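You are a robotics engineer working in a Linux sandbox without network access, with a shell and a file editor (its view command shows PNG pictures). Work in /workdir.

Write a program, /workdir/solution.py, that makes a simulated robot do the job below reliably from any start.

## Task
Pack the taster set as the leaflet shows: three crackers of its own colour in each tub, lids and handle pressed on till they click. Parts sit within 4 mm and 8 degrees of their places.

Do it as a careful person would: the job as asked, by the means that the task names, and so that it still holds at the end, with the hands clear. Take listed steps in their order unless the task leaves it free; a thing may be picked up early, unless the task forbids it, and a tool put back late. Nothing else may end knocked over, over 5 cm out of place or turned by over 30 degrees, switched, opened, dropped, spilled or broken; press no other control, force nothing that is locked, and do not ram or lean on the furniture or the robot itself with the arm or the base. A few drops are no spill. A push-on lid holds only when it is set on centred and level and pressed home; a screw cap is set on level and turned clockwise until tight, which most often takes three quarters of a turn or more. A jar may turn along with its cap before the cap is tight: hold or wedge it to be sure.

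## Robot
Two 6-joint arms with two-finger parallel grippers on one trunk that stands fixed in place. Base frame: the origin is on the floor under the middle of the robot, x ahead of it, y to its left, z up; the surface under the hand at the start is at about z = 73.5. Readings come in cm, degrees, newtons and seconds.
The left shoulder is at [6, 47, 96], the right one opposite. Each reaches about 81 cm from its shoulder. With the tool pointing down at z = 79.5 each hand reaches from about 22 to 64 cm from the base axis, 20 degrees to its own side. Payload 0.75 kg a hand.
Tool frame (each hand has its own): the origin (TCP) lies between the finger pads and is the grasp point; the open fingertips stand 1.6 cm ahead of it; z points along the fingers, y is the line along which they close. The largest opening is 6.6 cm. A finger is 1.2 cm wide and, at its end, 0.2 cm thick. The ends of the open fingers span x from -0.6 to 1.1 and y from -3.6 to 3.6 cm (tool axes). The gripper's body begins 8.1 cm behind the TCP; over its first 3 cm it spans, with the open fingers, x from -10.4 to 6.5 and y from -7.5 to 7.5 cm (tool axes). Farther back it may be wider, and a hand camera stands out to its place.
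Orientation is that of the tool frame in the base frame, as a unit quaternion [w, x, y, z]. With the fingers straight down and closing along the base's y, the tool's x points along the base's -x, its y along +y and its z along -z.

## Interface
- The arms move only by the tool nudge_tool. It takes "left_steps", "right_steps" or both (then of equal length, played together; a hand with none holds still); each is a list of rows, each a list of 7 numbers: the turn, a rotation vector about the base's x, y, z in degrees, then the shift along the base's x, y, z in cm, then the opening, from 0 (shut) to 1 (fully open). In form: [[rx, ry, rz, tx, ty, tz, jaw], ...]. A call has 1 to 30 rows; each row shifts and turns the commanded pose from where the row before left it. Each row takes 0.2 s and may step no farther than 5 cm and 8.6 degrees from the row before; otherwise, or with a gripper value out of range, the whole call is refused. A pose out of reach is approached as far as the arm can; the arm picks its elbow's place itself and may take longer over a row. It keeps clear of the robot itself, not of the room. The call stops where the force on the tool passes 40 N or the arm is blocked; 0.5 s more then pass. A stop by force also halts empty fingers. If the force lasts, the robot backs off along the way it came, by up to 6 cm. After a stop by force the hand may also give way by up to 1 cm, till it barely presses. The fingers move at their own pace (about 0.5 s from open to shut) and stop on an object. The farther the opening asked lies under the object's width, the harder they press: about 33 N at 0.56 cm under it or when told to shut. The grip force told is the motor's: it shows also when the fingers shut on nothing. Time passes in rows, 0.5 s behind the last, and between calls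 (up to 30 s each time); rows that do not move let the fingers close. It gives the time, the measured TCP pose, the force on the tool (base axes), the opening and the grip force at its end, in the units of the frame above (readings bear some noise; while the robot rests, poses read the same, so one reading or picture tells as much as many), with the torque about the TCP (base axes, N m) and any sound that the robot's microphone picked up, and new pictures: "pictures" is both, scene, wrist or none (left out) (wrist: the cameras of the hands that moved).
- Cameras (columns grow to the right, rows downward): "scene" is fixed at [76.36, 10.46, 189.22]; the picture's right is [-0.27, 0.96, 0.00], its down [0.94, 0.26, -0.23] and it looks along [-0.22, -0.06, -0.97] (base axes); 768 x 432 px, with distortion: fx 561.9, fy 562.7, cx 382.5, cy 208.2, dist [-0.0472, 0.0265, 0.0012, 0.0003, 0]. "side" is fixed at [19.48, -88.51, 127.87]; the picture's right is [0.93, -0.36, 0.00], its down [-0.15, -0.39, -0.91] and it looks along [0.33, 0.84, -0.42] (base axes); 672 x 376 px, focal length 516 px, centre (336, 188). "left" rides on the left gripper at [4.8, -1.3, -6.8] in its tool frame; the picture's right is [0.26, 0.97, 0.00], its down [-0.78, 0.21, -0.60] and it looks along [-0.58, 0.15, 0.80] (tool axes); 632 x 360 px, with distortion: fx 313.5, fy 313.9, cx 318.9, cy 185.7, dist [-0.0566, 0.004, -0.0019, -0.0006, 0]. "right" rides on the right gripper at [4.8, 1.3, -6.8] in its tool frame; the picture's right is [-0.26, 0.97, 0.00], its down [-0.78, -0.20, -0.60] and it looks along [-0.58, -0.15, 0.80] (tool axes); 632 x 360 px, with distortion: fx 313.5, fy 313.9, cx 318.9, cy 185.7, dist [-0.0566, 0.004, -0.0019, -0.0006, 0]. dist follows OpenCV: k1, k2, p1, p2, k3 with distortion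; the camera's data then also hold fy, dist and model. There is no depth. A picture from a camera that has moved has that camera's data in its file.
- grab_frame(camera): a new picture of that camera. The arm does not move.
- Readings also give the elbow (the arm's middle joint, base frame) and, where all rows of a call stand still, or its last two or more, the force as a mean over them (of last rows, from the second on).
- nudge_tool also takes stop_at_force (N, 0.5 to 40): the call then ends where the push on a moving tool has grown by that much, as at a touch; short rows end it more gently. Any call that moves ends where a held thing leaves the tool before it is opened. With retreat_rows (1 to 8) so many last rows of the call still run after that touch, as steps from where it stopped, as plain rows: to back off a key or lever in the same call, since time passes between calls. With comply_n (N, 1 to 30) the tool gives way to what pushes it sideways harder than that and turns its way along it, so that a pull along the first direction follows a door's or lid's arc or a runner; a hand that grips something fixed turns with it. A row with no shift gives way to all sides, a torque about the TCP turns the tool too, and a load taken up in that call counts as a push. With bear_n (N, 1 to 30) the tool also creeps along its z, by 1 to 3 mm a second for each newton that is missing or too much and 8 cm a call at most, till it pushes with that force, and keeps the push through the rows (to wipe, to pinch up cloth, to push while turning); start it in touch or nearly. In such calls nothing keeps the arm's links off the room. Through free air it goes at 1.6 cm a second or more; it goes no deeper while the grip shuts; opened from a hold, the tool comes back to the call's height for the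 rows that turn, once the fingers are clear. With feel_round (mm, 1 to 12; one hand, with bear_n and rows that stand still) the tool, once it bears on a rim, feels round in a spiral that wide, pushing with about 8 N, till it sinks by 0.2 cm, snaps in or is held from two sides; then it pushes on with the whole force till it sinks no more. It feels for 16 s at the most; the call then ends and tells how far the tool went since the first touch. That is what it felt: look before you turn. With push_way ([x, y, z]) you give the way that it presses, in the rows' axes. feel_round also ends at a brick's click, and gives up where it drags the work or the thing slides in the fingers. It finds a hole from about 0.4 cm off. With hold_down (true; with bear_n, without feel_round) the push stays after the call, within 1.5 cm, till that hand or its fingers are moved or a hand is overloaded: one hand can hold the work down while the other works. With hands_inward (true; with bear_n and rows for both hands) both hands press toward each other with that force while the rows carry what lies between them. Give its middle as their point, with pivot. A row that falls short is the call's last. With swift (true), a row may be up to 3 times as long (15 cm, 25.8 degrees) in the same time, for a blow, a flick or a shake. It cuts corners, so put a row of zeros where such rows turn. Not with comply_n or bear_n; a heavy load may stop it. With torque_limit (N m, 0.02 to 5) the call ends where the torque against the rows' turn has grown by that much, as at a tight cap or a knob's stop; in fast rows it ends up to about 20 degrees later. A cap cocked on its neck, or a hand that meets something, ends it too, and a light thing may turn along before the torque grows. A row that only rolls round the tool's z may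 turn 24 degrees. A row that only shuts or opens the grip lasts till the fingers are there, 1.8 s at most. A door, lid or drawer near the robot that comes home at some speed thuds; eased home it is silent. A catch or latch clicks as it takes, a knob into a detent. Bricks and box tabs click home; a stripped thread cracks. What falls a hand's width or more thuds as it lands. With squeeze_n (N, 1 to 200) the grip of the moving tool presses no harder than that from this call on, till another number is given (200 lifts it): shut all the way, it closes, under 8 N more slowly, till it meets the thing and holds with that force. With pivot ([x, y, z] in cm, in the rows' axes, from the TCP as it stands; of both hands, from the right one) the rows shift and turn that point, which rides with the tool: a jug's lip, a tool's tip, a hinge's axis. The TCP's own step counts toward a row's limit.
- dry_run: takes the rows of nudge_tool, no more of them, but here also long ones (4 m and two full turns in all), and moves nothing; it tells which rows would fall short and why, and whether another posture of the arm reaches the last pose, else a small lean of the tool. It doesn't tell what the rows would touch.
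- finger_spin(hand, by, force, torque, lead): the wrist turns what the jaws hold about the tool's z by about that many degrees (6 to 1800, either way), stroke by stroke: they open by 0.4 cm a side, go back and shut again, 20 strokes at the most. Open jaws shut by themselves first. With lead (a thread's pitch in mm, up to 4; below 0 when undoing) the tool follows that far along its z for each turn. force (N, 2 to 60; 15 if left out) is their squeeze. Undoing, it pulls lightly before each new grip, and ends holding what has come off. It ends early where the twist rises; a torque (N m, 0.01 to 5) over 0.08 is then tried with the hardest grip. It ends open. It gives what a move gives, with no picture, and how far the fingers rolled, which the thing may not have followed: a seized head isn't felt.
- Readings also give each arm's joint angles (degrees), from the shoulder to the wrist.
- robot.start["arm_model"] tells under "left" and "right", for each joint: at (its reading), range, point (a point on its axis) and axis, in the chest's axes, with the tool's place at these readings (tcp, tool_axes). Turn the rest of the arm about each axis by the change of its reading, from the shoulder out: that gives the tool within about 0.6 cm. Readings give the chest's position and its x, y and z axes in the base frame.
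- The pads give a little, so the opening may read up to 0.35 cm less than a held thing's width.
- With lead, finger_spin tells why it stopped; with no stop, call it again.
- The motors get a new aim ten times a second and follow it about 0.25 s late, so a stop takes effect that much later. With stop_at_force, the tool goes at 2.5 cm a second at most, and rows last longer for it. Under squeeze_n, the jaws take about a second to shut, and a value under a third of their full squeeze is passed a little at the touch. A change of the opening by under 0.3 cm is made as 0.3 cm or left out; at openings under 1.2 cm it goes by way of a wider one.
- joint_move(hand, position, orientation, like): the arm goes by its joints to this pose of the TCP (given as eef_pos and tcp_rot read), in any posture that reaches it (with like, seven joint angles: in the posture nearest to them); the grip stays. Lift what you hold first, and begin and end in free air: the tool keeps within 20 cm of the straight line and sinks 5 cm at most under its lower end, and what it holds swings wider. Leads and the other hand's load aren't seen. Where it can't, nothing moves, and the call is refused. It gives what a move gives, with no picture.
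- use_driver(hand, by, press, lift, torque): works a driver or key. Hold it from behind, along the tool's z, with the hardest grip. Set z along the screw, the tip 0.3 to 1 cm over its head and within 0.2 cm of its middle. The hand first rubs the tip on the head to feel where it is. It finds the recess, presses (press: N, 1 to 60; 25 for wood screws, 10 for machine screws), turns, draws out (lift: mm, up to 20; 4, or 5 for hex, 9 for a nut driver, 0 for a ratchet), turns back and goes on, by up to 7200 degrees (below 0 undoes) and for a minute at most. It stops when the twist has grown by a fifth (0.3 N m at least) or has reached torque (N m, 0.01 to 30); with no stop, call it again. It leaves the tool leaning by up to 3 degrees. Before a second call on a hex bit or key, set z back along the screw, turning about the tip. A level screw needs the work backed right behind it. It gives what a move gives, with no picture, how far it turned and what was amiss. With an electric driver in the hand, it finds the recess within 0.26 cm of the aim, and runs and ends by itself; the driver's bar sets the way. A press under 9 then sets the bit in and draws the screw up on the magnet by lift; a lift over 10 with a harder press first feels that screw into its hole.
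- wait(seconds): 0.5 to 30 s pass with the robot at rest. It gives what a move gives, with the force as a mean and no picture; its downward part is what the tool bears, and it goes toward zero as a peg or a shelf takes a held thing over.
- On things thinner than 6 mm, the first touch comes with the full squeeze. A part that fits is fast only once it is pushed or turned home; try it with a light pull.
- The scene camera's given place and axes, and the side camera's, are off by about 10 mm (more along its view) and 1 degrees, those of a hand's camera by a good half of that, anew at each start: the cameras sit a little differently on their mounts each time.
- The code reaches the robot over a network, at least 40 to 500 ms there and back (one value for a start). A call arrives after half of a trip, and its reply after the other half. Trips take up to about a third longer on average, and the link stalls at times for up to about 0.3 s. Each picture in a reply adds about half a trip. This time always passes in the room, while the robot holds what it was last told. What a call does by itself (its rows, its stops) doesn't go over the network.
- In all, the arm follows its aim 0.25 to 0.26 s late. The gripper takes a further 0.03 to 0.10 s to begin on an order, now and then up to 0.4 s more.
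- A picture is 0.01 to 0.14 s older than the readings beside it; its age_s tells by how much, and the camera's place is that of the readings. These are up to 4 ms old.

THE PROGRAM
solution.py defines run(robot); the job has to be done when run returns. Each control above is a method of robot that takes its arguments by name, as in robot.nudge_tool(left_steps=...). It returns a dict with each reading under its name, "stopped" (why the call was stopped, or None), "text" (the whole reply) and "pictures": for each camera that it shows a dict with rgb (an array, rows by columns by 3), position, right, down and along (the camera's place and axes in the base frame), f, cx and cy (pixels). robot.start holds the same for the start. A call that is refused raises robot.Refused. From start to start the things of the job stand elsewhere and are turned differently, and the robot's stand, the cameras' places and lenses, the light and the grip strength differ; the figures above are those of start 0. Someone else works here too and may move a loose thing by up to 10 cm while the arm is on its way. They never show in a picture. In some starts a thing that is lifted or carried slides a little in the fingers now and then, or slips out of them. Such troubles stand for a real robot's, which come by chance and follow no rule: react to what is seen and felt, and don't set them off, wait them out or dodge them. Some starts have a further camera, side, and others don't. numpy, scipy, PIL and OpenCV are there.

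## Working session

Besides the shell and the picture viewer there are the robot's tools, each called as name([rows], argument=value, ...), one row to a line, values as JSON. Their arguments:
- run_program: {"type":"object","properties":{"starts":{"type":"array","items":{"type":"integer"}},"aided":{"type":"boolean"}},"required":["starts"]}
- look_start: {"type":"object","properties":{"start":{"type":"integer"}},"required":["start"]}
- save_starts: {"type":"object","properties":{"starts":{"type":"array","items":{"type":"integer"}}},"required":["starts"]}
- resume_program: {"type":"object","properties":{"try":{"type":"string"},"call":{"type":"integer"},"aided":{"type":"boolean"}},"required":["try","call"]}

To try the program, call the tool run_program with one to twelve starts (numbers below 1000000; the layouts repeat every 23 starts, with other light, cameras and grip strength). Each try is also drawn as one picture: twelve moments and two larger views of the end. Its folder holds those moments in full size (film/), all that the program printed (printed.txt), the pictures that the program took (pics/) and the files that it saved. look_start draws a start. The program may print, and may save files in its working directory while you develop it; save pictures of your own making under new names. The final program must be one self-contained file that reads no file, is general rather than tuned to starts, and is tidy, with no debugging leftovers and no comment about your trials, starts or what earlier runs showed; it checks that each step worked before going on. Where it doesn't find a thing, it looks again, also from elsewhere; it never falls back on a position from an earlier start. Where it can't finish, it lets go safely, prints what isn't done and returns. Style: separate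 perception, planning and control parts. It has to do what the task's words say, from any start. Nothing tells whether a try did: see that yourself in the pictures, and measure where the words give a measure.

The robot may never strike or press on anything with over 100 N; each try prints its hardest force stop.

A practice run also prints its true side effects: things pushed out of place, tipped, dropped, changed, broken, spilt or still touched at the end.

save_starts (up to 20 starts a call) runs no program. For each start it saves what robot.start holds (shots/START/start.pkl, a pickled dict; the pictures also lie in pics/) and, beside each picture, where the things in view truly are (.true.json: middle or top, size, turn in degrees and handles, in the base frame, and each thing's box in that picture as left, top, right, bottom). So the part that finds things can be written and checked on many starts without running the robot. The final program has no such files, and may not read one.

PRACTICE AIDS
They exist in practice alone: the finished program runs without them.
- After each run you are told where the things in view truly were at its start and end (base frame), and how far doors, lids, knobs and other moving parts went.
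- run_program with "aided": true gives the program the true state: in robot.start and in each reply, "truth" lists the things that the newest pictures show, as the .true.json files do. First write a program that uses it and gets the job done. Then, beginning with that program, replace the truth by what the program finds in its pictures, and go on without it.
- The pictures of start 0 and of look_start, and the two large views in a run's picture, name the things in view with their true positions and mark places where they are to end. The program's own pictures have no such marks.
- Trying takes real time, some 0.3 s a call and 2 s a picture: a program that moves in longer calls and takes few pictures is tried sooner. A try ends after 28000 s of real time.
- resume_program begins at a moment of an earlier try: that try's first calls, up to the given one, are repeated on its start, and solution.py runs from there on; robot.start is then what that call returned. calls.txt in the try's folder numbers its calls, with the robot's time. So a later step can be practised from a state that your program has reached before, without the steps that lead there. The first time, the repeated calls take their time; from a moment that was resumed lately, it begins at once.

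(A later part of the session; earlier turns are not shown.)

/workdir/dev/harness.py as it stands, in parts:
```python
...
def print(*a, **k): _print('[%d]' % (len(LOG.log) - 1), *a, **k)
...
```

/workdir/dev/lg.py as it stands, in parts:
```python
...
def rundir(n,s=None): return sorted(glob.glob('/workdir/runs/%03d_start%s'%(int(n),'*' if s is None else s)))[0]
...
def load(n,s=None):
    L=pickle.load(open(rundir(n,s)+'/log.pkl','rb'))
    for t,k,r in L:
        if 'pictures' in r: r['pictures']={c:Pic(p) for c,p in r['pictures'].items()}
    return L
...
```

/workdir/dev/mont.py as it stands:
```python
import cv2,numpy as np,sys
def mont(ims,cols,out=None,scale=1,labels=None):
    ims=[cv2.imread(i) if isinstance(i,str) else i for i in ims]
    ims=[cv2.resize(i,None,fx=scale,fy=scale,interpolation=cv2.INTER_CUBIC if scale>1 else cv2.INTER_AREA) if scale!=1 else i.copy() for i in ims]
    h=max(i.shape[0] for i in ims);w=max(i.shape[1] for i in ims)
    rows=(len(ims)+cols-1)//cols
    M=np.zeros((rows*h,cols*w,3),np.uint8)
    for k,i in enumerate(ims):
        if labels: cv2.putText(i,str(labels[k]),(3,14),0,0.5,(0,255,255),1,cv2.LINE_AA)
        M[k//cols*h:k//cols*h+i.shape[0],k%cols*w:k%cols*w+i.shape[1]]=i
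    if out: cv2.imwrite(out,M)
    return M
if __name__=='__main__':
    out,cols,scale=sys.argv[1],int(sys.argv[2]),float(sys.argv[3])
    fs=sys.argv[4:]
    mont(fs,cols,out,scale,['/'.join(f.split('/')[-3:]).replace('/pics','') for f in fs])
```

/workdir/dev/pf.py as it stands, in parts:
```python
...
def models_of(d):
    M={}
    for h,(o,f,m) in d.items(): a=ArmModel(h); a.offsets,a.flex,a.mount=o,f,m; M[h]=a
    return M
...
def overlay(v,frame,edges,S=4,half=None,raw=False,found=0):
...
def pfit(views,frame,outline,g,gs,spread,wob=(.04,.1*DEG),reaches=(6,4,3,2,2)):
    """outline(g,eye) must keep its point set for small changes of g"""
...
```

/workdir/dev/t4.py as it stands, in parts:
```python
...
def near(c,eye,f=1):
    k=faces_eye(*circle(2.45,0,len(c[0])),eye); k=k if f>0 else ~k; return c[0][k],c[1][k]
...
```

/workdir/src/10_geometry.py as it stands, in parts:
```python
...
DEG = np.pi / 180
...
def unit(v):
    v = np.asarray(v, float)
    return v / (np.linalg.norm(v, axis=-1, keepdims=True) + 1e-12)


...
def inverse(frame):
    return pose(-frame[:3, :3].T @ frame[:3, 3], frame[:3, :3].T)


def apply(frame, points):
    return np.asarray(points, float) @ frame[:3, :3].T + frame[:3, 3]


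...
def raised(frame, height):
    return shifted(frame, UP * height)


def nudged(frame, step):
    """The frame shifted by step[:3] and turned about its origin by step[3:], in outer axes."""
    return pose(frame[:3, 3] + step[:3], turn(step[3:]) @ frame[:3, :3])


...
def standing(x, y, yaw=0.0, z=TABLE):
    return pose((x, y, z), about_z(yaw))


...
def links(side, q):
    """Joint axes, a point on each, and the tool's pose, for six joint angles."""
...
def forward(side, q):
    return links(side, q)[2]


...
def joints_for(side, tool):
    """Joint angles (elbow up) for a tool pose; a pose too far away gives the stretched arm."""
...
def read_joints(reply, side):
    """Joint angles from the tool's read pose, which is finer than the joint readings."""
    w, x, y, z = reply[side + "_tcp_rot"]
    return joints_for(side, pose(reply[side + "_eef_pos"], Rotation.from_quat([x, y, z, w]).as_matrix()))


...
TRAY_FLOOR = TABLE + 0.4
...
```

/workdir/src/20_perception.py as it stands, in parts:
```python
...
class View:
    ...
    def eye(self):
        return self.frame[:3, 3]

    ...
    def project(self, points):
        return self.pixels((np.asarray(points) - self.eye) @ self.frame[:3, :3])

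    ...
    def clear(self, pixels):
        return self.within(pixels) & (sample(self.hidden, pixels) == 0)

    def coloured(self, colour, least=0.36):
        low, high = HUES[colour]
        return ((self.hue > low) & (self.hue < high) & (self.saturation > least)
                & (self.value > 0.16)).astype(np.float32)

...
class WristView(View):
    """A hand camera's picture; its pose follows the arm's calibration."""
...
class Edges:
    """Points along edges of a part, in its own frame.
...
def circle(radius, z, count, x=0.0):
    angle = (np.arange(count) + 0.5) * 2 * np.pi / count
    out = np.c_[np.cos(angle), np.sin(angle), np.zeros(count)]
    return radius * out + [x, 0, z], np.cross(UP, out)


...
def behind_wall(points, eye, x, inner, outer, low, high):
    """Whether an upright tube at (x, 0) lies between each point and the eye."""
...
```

View /workdir/v/h.png

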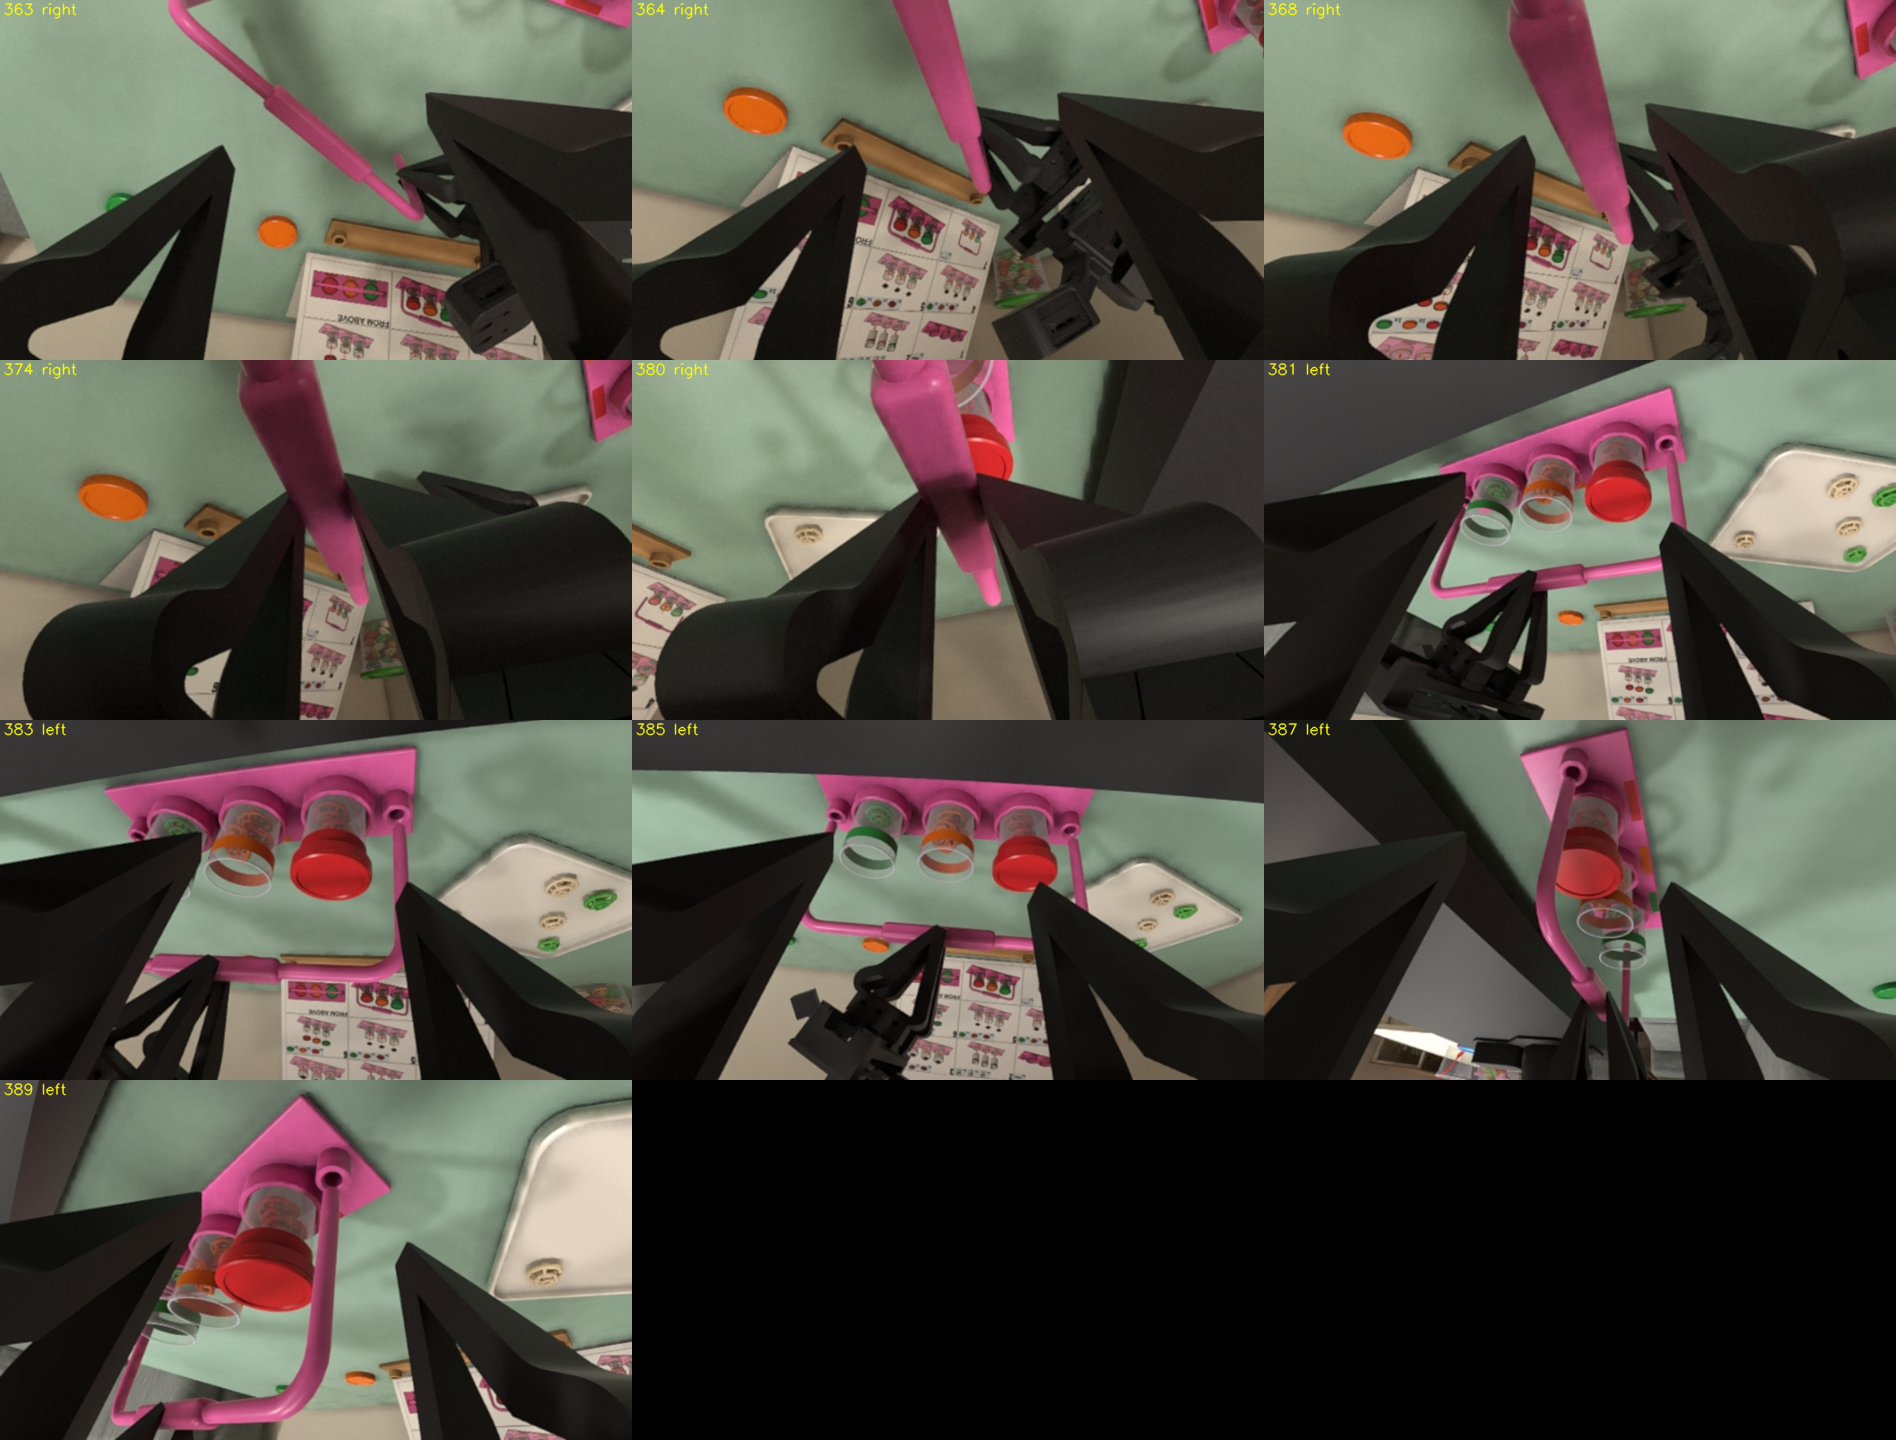

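```bash
cd /workdir && cat > dev/kp.py <<'E'
import sys; sys.path.insert(0,'/workdir/dev')
from pf import *
rows=[]
for n,a,b in ((18,400,417),(14,313,332)):
    L=load(n); cum=np.eye(4); first=None
    for i in range(a,min(b,len(L))):
        t,k,r=L[i]
        if t!='nudge_tool' or 'right_steps' not in k: continue
        q=read_joints(r,'right')
        if first is None: cmd=raised(forward('right',q),.5); first=1
        else:
            for s in k['right_steps']: cmd=nudged(cmd,np.r_[s[3:6],np.array(s[:3])*DEG])
        qc=joints_for('right',cmd); ax,pt,T=links('right',q); F=np.array(r['right_force']); Mo=np.array(r['right_wrist_torque'])
        tau=np.cross(ax,T[:3,3]-pt)@F/100+ax@Mo
        print(i,'dq',(q-qc)/DEG,'tau',tau,'F',F)
        rows.append((n,q-qc,tau))
for n in (18,14):
    X=np.array([r[1] for r in rows if r[0]==n]); Y=np.array([r[2] for r in rows if r[0]==n])
    print([ (np.polyfit(X[:,j],Y[:,j],1)[0].round(1),np.corrcoef(X[:,j],Y[:,j])[0,1].round(2)) for j in range(6)])
E
python dev/kp.py | sed 's/np.float64//g'
```

```text
400 dq [ 0.    0.44  0.35  0.33 -0.73 -0.44] tau [ 0.03 -1.82 -0.99  0.03  0.1  -0.08] F [ 0.  -0.5  4.1]
401 dq [-0.01  0.5   0.4   0.36 -0.86 -0.35] tau [ 0.15 -1.59 -0.99  0.07  0.12 -0.04] F [0.1 0.3 3.8]
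402 dq [-0.04  0.57  0.2   0.48 -0.61 -0.39] tau [ 0.55 -2.48 -1.76  0.27 -0.1  -0.04] F [-0.3  1.3  5.3]
404 dq [-0.04  0.57  0.18  0.48 -0.59 -0.39] tau [ 0.23 -2.49 -1.65  0.22 -0.04 -0.04] F [0.1 0.6 5.4]
405 dq [-0.02  0.56  0.32  0.55 -0.72 -0.47] tau [ 0.59 -1.92 -1.5   0.27 -0.11 -0.02] F [-0.2  1.7  4.1]
407 dq [-0.05  0.47  0.38  0.55 -0.67 -0.49] tau [ 0.1  -1.96 -1.35  0.1  -0.05 -0.07] F [0.4 0.6 4.3]
408 dq [-0.06  0.48  0.27  0.52 -0.58 -0.45] tau [ 0.39 -2.12 -1.1   0.15  0.21 -0.06] F [-0.6 -0.2  4.9]
410 dq [-0.03  0.21  0.34  0.63 -0.76 -0.43] tau [ 0.07 -3.55 -2.7   0.22 -0.28 -0.05] F [1.2 1.9 7.6]
411 dq [ 0.02 -0.1   0.25  0.4  -0.66  0.02] tau [ 0.45 -4.86 -1.63  0.19  0.79 -0.04] F [-2.5 -3.8 11.5]
413 dq [-0.01 -0.34  0.07  0.43 -0.34 -0.08] tau [-0.07 -7.25 -3.15  0.3   0.47 -0.06] F [-1.6 -4.5 16.1]
414 dq [-0.13 -0.49 -0.02  0.79 -0.16 -0.48] tau [-0.5  -7.7  -3.    0.27  0.49 -0.01] F [-1.9 -6.5 16.9]
416 dq [-0.16 -0.84  0.01  0.86 -0.11 -0.43] tau [ -0.02 -10.    -3.19   0.4    1.15  -0.01] F [ -4.6 -10.   22.5]
313 dq [ 0.    0.38  0.29  0.05 -0.67 -0.1 ] tau [ 0.44 -1.13 -0.04  0.06  0.58 -0.04] F [-1.4 -1.6  2.9]
314 dq [-0.03  0.24  0.3   0.11 -0.79 -0.23] tau [-0.   -2.01 -1.35 -0.03 -0.15 -0.04] F [0.7 1.4 3.7]
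315 dq [-0.02  0.24  0.38  0.11 -0.87 -0.23] tau [-0.15 -2.34 -1.25 -0.03  0.04 -0.02] F [0.4 0.1 4.5]
317 dq [-0.04  0.08  0.71  0.13 -1.04 -0.28] tau [-0.13 -2.51 -1.5  -0.04 -0.12 -0.02] F [0.6 0.7 4.6]
318 dq [ 0.01 -0.    0.87 -0.   -1.08 -0.18] tau [-0.1  -1.47 -0.26 -0.08  0.47 -0.03] F [-0.6 -2.   3.4]
319 dq [-0.03 -0.09  0.65  0.11 -0.81 -0.24] tau [ 0.01 -2.54 -0.64 -0.11  0.63 -0.07] F [-1.  -2.6  5.6]
321 dq [-0.02 -0.3   0.67  0.13 -0.87 -0.23] tau [-0.39 -3.6  -0.21 -0.21  1.37 -0.08] F [-2.1 -7.   8.5]
322 dq [-0.03 -0.49  0.59  0.01 -0.82 -0.17] tau [-0.97 -5.31 -2.77 -0.21 -0.05 -0.02] F [ 1.5 -0.9  9.9]
323 dq [-0.04 -0.74  0.55  0.15 -0.84 -0.15] tau [-0.42 -7.18 -3.68 -0.01 -0.05 -0.07] F [ 0.5 -1.1 13.3]
325 dq [-0.04 -0.88  0.37  0.16 -0.78 -0.13] tau [-0.6  -8.68 -4.49 -0.   -0.19 -0.09] F [ 0.7 -1.5 15.8]
326 dq [-0.02 -1.07  0.22  0.18 -0.69 -0.17] tau [-0.41 -8.97 -4.57  0.08 -0.13 -0.05] F [ 0.2 -1.7 16.4]
327 dq [-0.02 -1.25  0.08  0.1  -0.49 -0.1 ] tau [-0.3  -9.9  -4.    0.12  0.63 -0.05] F [-1.9 -6.1 19. ]
329 dq [-0.02 -1.42  0.2   0.21 -0.84 -0.09] tau [ -0.29 -10.59  -5.4    0.16  -0.23  -0.08] F [-0.1 -2.  19.2]
330 dq [-0.   -1.59  0.02  0.26 -0.64 -0.07] tau [ -0.33 -10.63  -3.77   0.15   1.07  -0.01] F [-3.  -8.7 20.9]
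331 dq [-0.07 -1.62 -0.01  0.57 -0.55 -0.11] tau [ 0.48  0.74  1.44 -0.05  0.73 -0.07] F [-2.7 -4.3 -0.6]
[((172.9), (0.52)), ((327.0), (0.98)), ((271.6), (0.79)), ((25.6), (0.69)), ((72.8), (0.71)), ((-0.7), (-0.09))]
[((-33.7), (-0.03)), ((202.7), (0.64)), ((121.3), (0.28)), ((11.7), (0.24)), ((53.2), (0.29)), ((-3.7), (-0.17))]
```

```bash
cd /workdir && python dev/lg.py 13 v/h.png 3 1 169-200 && python dev/lg.py 15 v/c.png 3 1 169-260 && python dev/lg.py 11 v/b.png 3 1 38-40 && python - <<'E'
import cv2,numpy as np
a=cv2.imread('/workdir/v/h.png'); b=cv2.imread('/workdir/v/b.png'); c=cv2.imread('/workdir/v/c.png'); print(a.shape,b.shape,c.shape)
cv2.imwrite('/workdir/v/h.png',np.vstack([b,a[:720],c[:360]]))
E
```

```text
['169 left', '174 left', '177 left', '186 left', '190 left', '191 left', '196 left', '199 left']
['178 left', '191 left', '196 left', '208 left', '220 left', '225 left', '241 left', '254 left', '259 left']
['38 left', '39 left', '40 left']
(1080, 1896, 3) (360, 1896, 3) (1080, 1896, 3)
```

View /workdir/v/h.png

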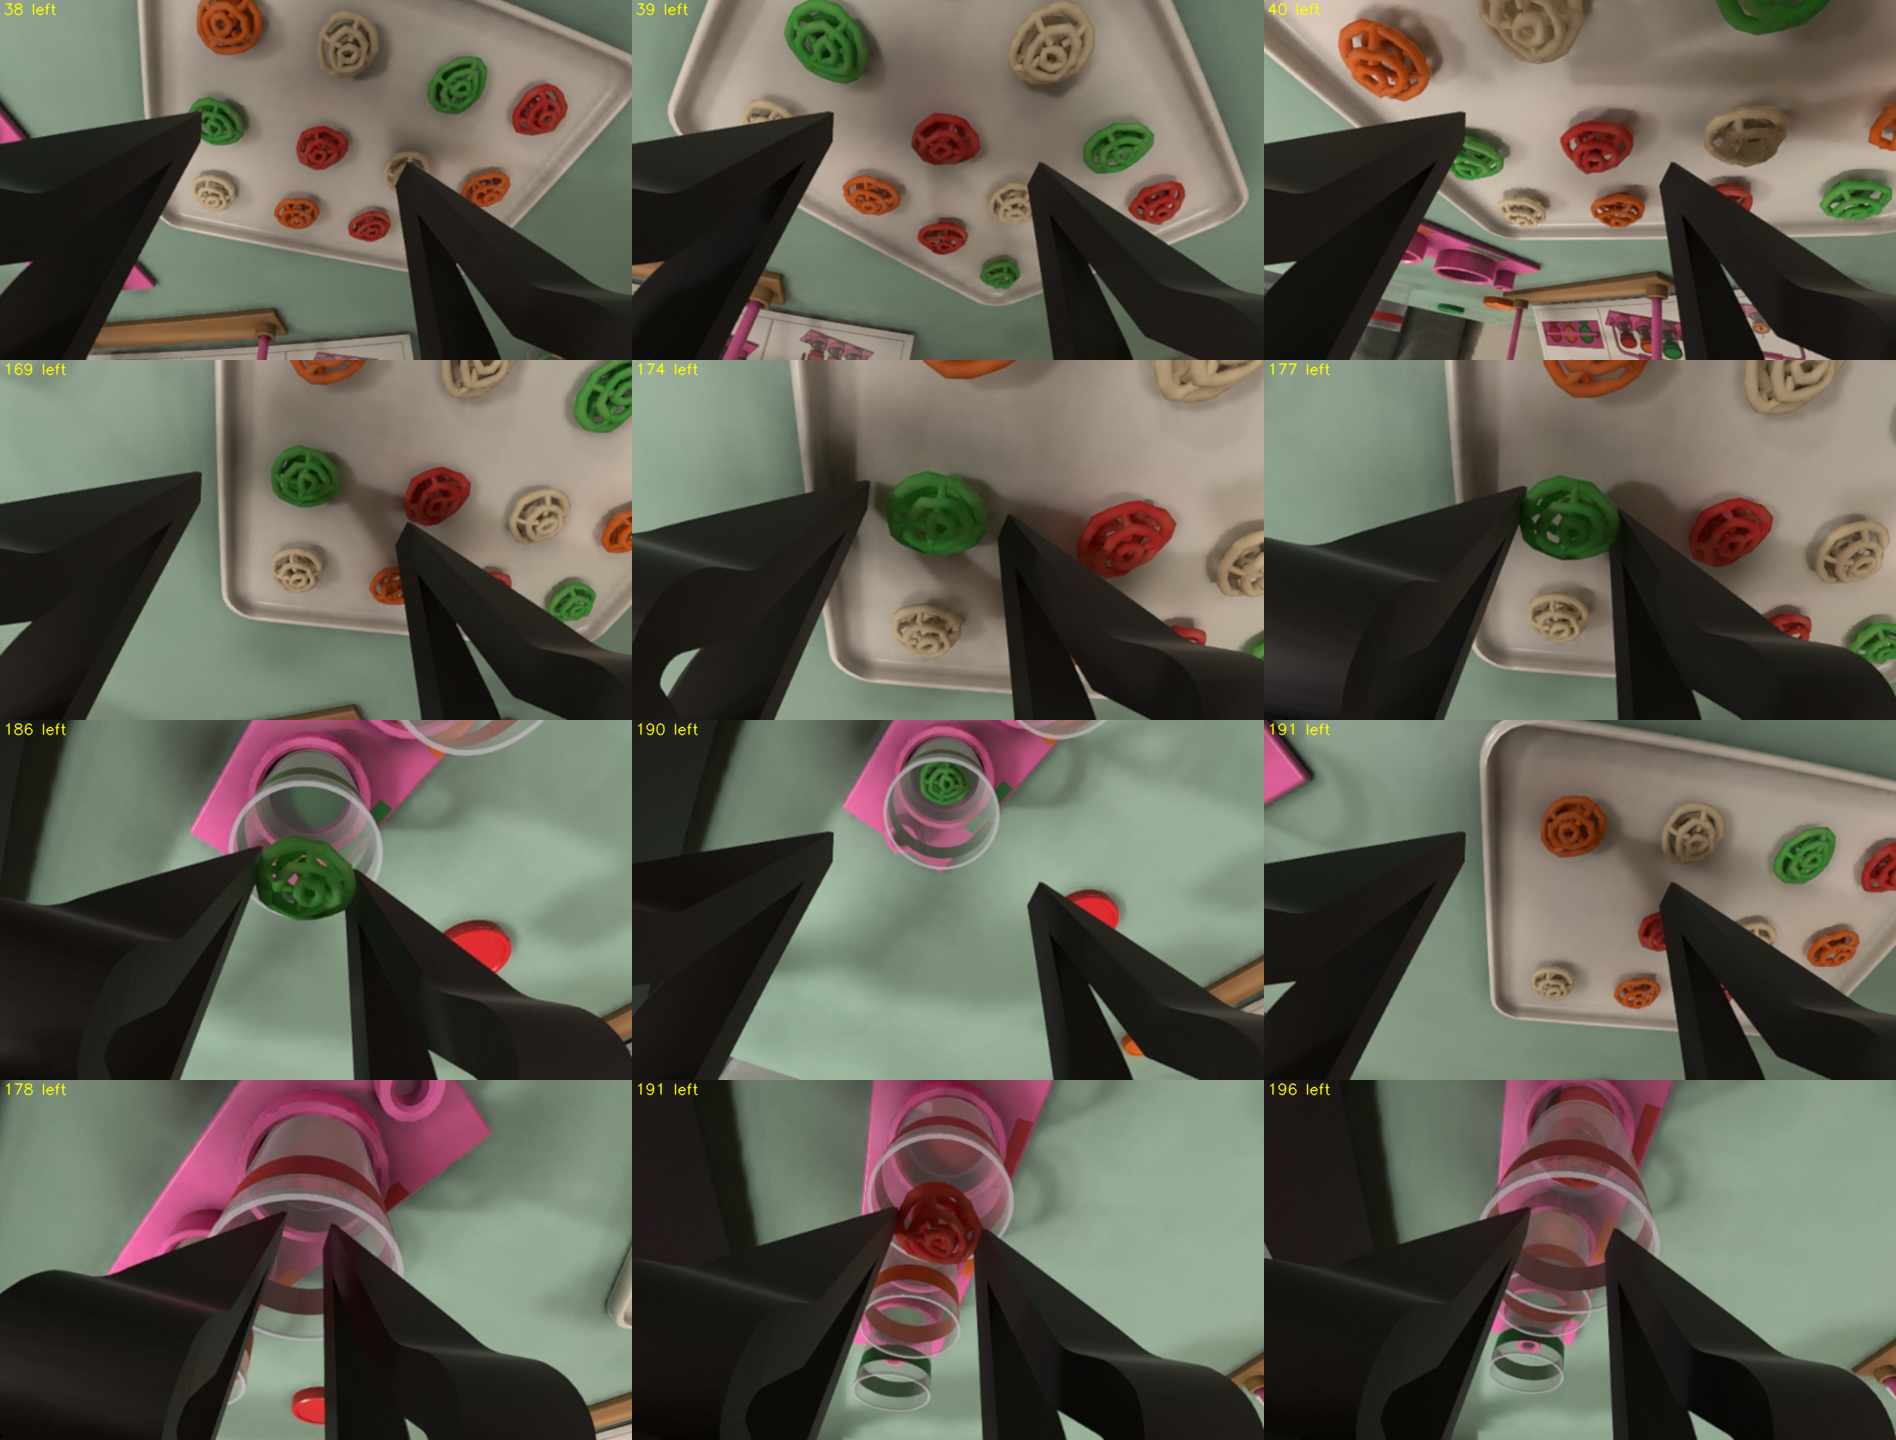

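```bash
cd /workdir && cat > dev/t9.py <<'E'
import sys; sys.path.insert(0,'/workdir/dev')
from pf import *
L=load(13); N,M=pickle.load(open(rundir(13)+'/notes.pkl','rb')); M=models_of(M)
def outline(col):
    def f(g,eye):
        p,t=circle(g[0],g[1],40); n=unit(np.cross(t,eye-p)); P=p+.2*n
        p0,t0=circle(1.28,.22,40); P0=p0+.2*unit(np.cross(t0,eye-p0))
        k=~(behind_wall(P0,eye,0,0,1.2,.7,1.0)|behind_wall(P0,eye,0,0,.65,1.0,1.6))
        return [Edges(P,t,k,col,inside=(0,0,.22))]
    return f
ims=[]
for col,xy,ids in (('green',(43.8,20.2),(169,174)),('red',(46.7,25.6),(169,174,177)),('orange',(39.2,23.0),(191,196)),):
    V=[WristView(L[i][2],M['left']) for i in ids]
    g,F=pfit(V,standing(xy[0],xy[1]+.25,0,TRAY_FLOOR),outline(col),[1.28,.22],[.1,1e-3],np.r_[.5,.5,.15,1e-5,1e-5,1e-5],wob=(.02,.05*DEG),reaches=(12,8,5,3,3))
    ims+=[overlay(v,f,outline(col)(g,apply(inverse(f),v.eye)),3,half=65) for v,f in zip(V,F)]
mont(ims,4,'v/a.png',1,list(map(str,range(len(ims)))))
E
python dev/t9.py; grep -n "down\|arrive\|T red" runs/014_start15/printed.txt | tail -32
```

```text
n 29 med 0.37 g [1.306, 0.22] +- [0.04 0.  ] D [ 0.09 -0.17  0.04  0.   -0.    0.  ]
[[ 0.    0.01 -0.   -0.   -0.    0.  ]
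 [-0.   -0.01  0.    0.    0.   -0.  ]]
n 64 med 0.42 g [1.385, 0.22] +- [0.02 0.  ] D [0.25 0.14 0.28 0.   0.   0.  ]
[[-0.01 -0.02 -0.01  0.   -0.   -0.  ]
 [ 0.01  0.01  0.01  0.    0.    0.  ]
 [ 0.    0.01  0.01 -0.    0.    0.  ]]
n 54 med 0.39 g [1.336, 0.22] +- [0.02 0.  ] D [ 0.15 -0.04  0.1  -0.    0.   -0.  ]
[[-0.01 -0.   -0.   -0.   -0.    0.  ]
 [ 0.01  0.    0.   -0.    0.   -0.  ]]
24:[276] arrive [-0.1 -0.  -0.1]
27:[281]    T red wheel cracker [29.2, 7.0, 77.1] yaw 51.0 tilt 0 [76.2, 77.9]
28:[281]    T red wheel cracker [28.7, 6.4, 75.4] yaw -80.0 tilt 0 [74.6, 76.2]
29:[281]    T red wheel cracker [28.7, 6.8, 78.7] yaw 72.0 tilt 0 [77.9, 79.5]
30:[281]    T red taster tub [28.8, 6.7, 77.8] yaw 100.0 tilt 0 [74.2, 81.4]
32:[287] arrive [-0.05  0.   -0.07]
34:[293] arrive [-0.07  0.01 -0.03]
45:[303] arrive [ 0.01 -0.05  0.06]
49:[307]    T red taster lid [30.1, 6.7, 85.8] yaw 2.0 tilt 1 [85.2, 86.5]
50:[311] arrive [0.03 0.04 0.1 ]
51:[312]    T red taster lid [28.9, 6.9, 82.9] yaw 4.0 tilt 0 [82.3, 83.5]
52:[312]    T red taster tub [28.8, 6.7, 77.8] yaw 100.0 tilt 0 [74.2, 81.4]
54:[313] down [ 0.01 -0.02  0.25] [-1.4 -1.6  2.9] ([], {})
55:[314] down [0.06 0.04 0.15] [0.7 1.4 3.7] ([], {})
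56:[315] down [ 0.03  0.03 -0.14] [0.4 0.1 4.5] ([], {})
57:[316]    T red taster lid [28.9, 6.9, 81.8] yaw 4.0 tilt 0 [81.2, 82.4]
58:[317] down [ 0.01 -0.05 -0.41] [0.6 0.7 4.6] ([], {})
59:[318] down [-0.02 -0.1  -0.67] [-0.6 -2.   3.4] ([], {})
60:[319] down [-0.   -0.06 -0.72] [-1.  -2.6  5.6] ([], {})
61:[320]    T red taster lid [28.8, 6.8, 81.3] yaw 4.0 tilt 0 [80.7, 81.9]
62:[321] down [ 0.01  0.01 -0.76] [-2.1 -7.   8.5] ([], {})
63:[322] down [ 0.08  0.06 -0.77] [ 1.5 -0.9  9.9] ([], {})
64:[323] down [ 0.09  0.16 -0.74] [ 0.5 -1.1 13.3] ([], {})
65:[324]    T red taster lid [28.9, 7.0, 81.3] yaw 4.0 tilt 1 [80.6, 81.9]
66:[325] down [ 0.13  0.27 -0.75] [ 0.7 -1.5 15.8] ([], {})
67:[326] down [ 0.15  0.38 -0.72] [ 0.2 -1.7 16.4] ([], {})
68:[327] down [ 0.18  0.42 -0.73] [-1.9 -6.1 19. ] ([], {})
69:[328]    T red taster lid [29.0, 7.3, 81.3] yaw 4.0 tilt 4 [80.5, 82.1]
70:[329] down [ 0.21  0.54 -0.83] [-0.1 -2.  19.2] (['heard: snap'], {'heard': 'snap'})
71:[330] down [ 0.2   0.63 -0.82] [-3.  -8.7 20.9] ([], {})
73:[333]    T red taster lid [28.8, 6.7, 81.2] yaw 2.0 tilt 0 [80.6, 81.7]
74:[333]    T red taster tub [28.8, 6.7, 77.8] yaw 98.0 tilt 0 [74.2, 81.4]
```

View /workdir/v/a.png

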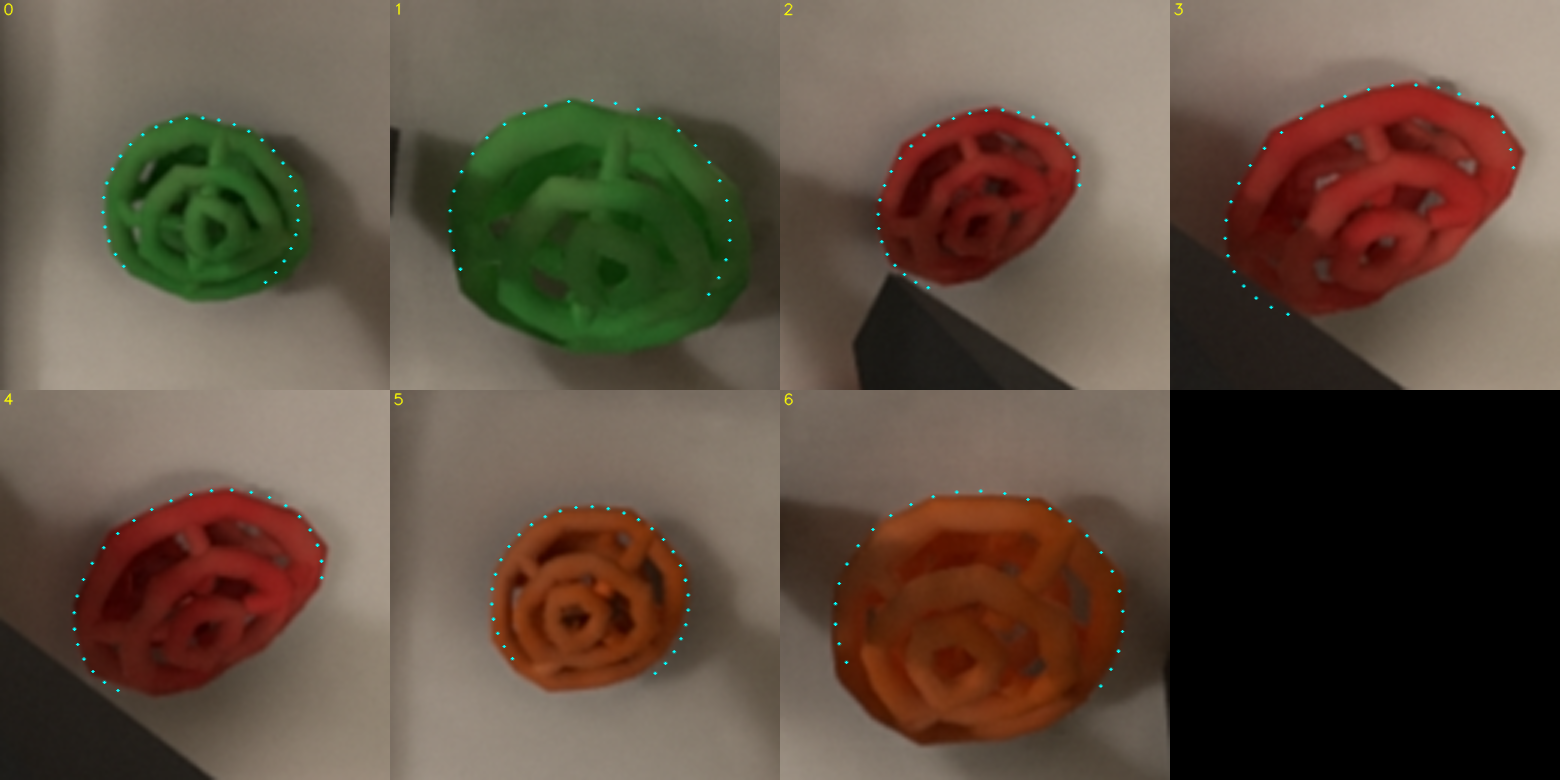

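```bash
cd /workdir && cat > dev/t9.py <<'E'
import sys; sys.path.insert(0,'/workdir/dev')
from pf import *
from scipy.optimize import least_squares
L=load(11); M=pickle.load(open('dev/m11.pkl','rb')); M=models_of(M) if not isinstance(list(M.values())[0],ArmModel) else M
V=[WristView(L[i][2],M['left']) for i in (37,38,39,40)]
T=[t for t in L[0][2]['truth'] if 'cracker' in t['name']]
D=np.c_[np.cos(np.arange(24)*np.pi/12),np.sin(np.arange(24)*np.pi/12)]
obs=[]
for k,v in enumerate(V):
    for m,t in enumerate(T):
        col=t['name'].split()[0]; c=np.r_[t['centre'][:2],TRAY_FLOOR]; u=v.project(c+[0,0,.8])
        rp=1.5*313/np.linalg.norm(c-v.eye)
        if not v.clear(u+D*rp*1.4).all(): continue
        mask=cv2.morphologyEx(v.coloured(col,.45).astype(np.uint8),cv2.MORPH_CLOSE,np.ones((3,3))); n,lab=cv2.connectedComponents(mask)
        yy,xx=np.nonzero(lab); near=np.hypot(xx-u[0],yy-u[1])<rp*.8
        if not near.any(): continue
        l=np.bincount(lab[yy[near],xx[near]]).argmax(); yy,xx=np.nonzero(lab==l)
        obs.append((k,m,c,(np.c_[xx,yy]@D.T).max(0)+.3,rp))
print(len(obs))
def res(x):
    r1,z1,r0,r2,z2,r3,w=x[:7]; sh=x[7:7+12].reshape(4,3); dc=x[19:].reshape(-1,2)
    P=np.vstack([circle(r,z,48)[0] for r,z in((r1,z1-w),(r1,z1+w),(r0,.05),(r2,z2),(r3,1.55))])
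    return np.concatenate([((V[k].project(P+c+sh[0]*[1,1,0]+np.r_[dc[m],0]+(sh[k]*.2 if k else 0))@D.T).max(0)-s)/rp*1.5 for k,m,c,s,rp in obs]+[dc.ravel(),sh[1:].ravel()*.3,[(w-.1),(z2-1.2)*.3,(r0-1)*.1,(r3-.5)*.1,(r2-1.05)*.1]])
s=least_squares(res,np.r_[1.45,.6,1,1.05,1.2,.5,.1,np.zeros(12+2*len(T))],loss='soft_l1',f_scale=.05); print(s.x[:7],s.x[7:19],s.x[19:],np.median(abs(s.fun)),np.std(s.fun))
E
python dev/t9.py
```

```text
21
[ 1.47  0.82  0.69  1.06  1.37  0.64 -0.06] [-0.1   0.39  3.24 -0.02 -0.09  0.05 -0.27 -0.38 -0.03  0.01  0.08  0.05] [-0.07 -0.01  0.04 -0.    0.04  0.04  0.01 -0.02 -0.    0.    0.03  0.07 -0.11 -0.01 -0.02 -0.03  0.   -0.  ] 0.05088517281826622 0.0891340491746037
```

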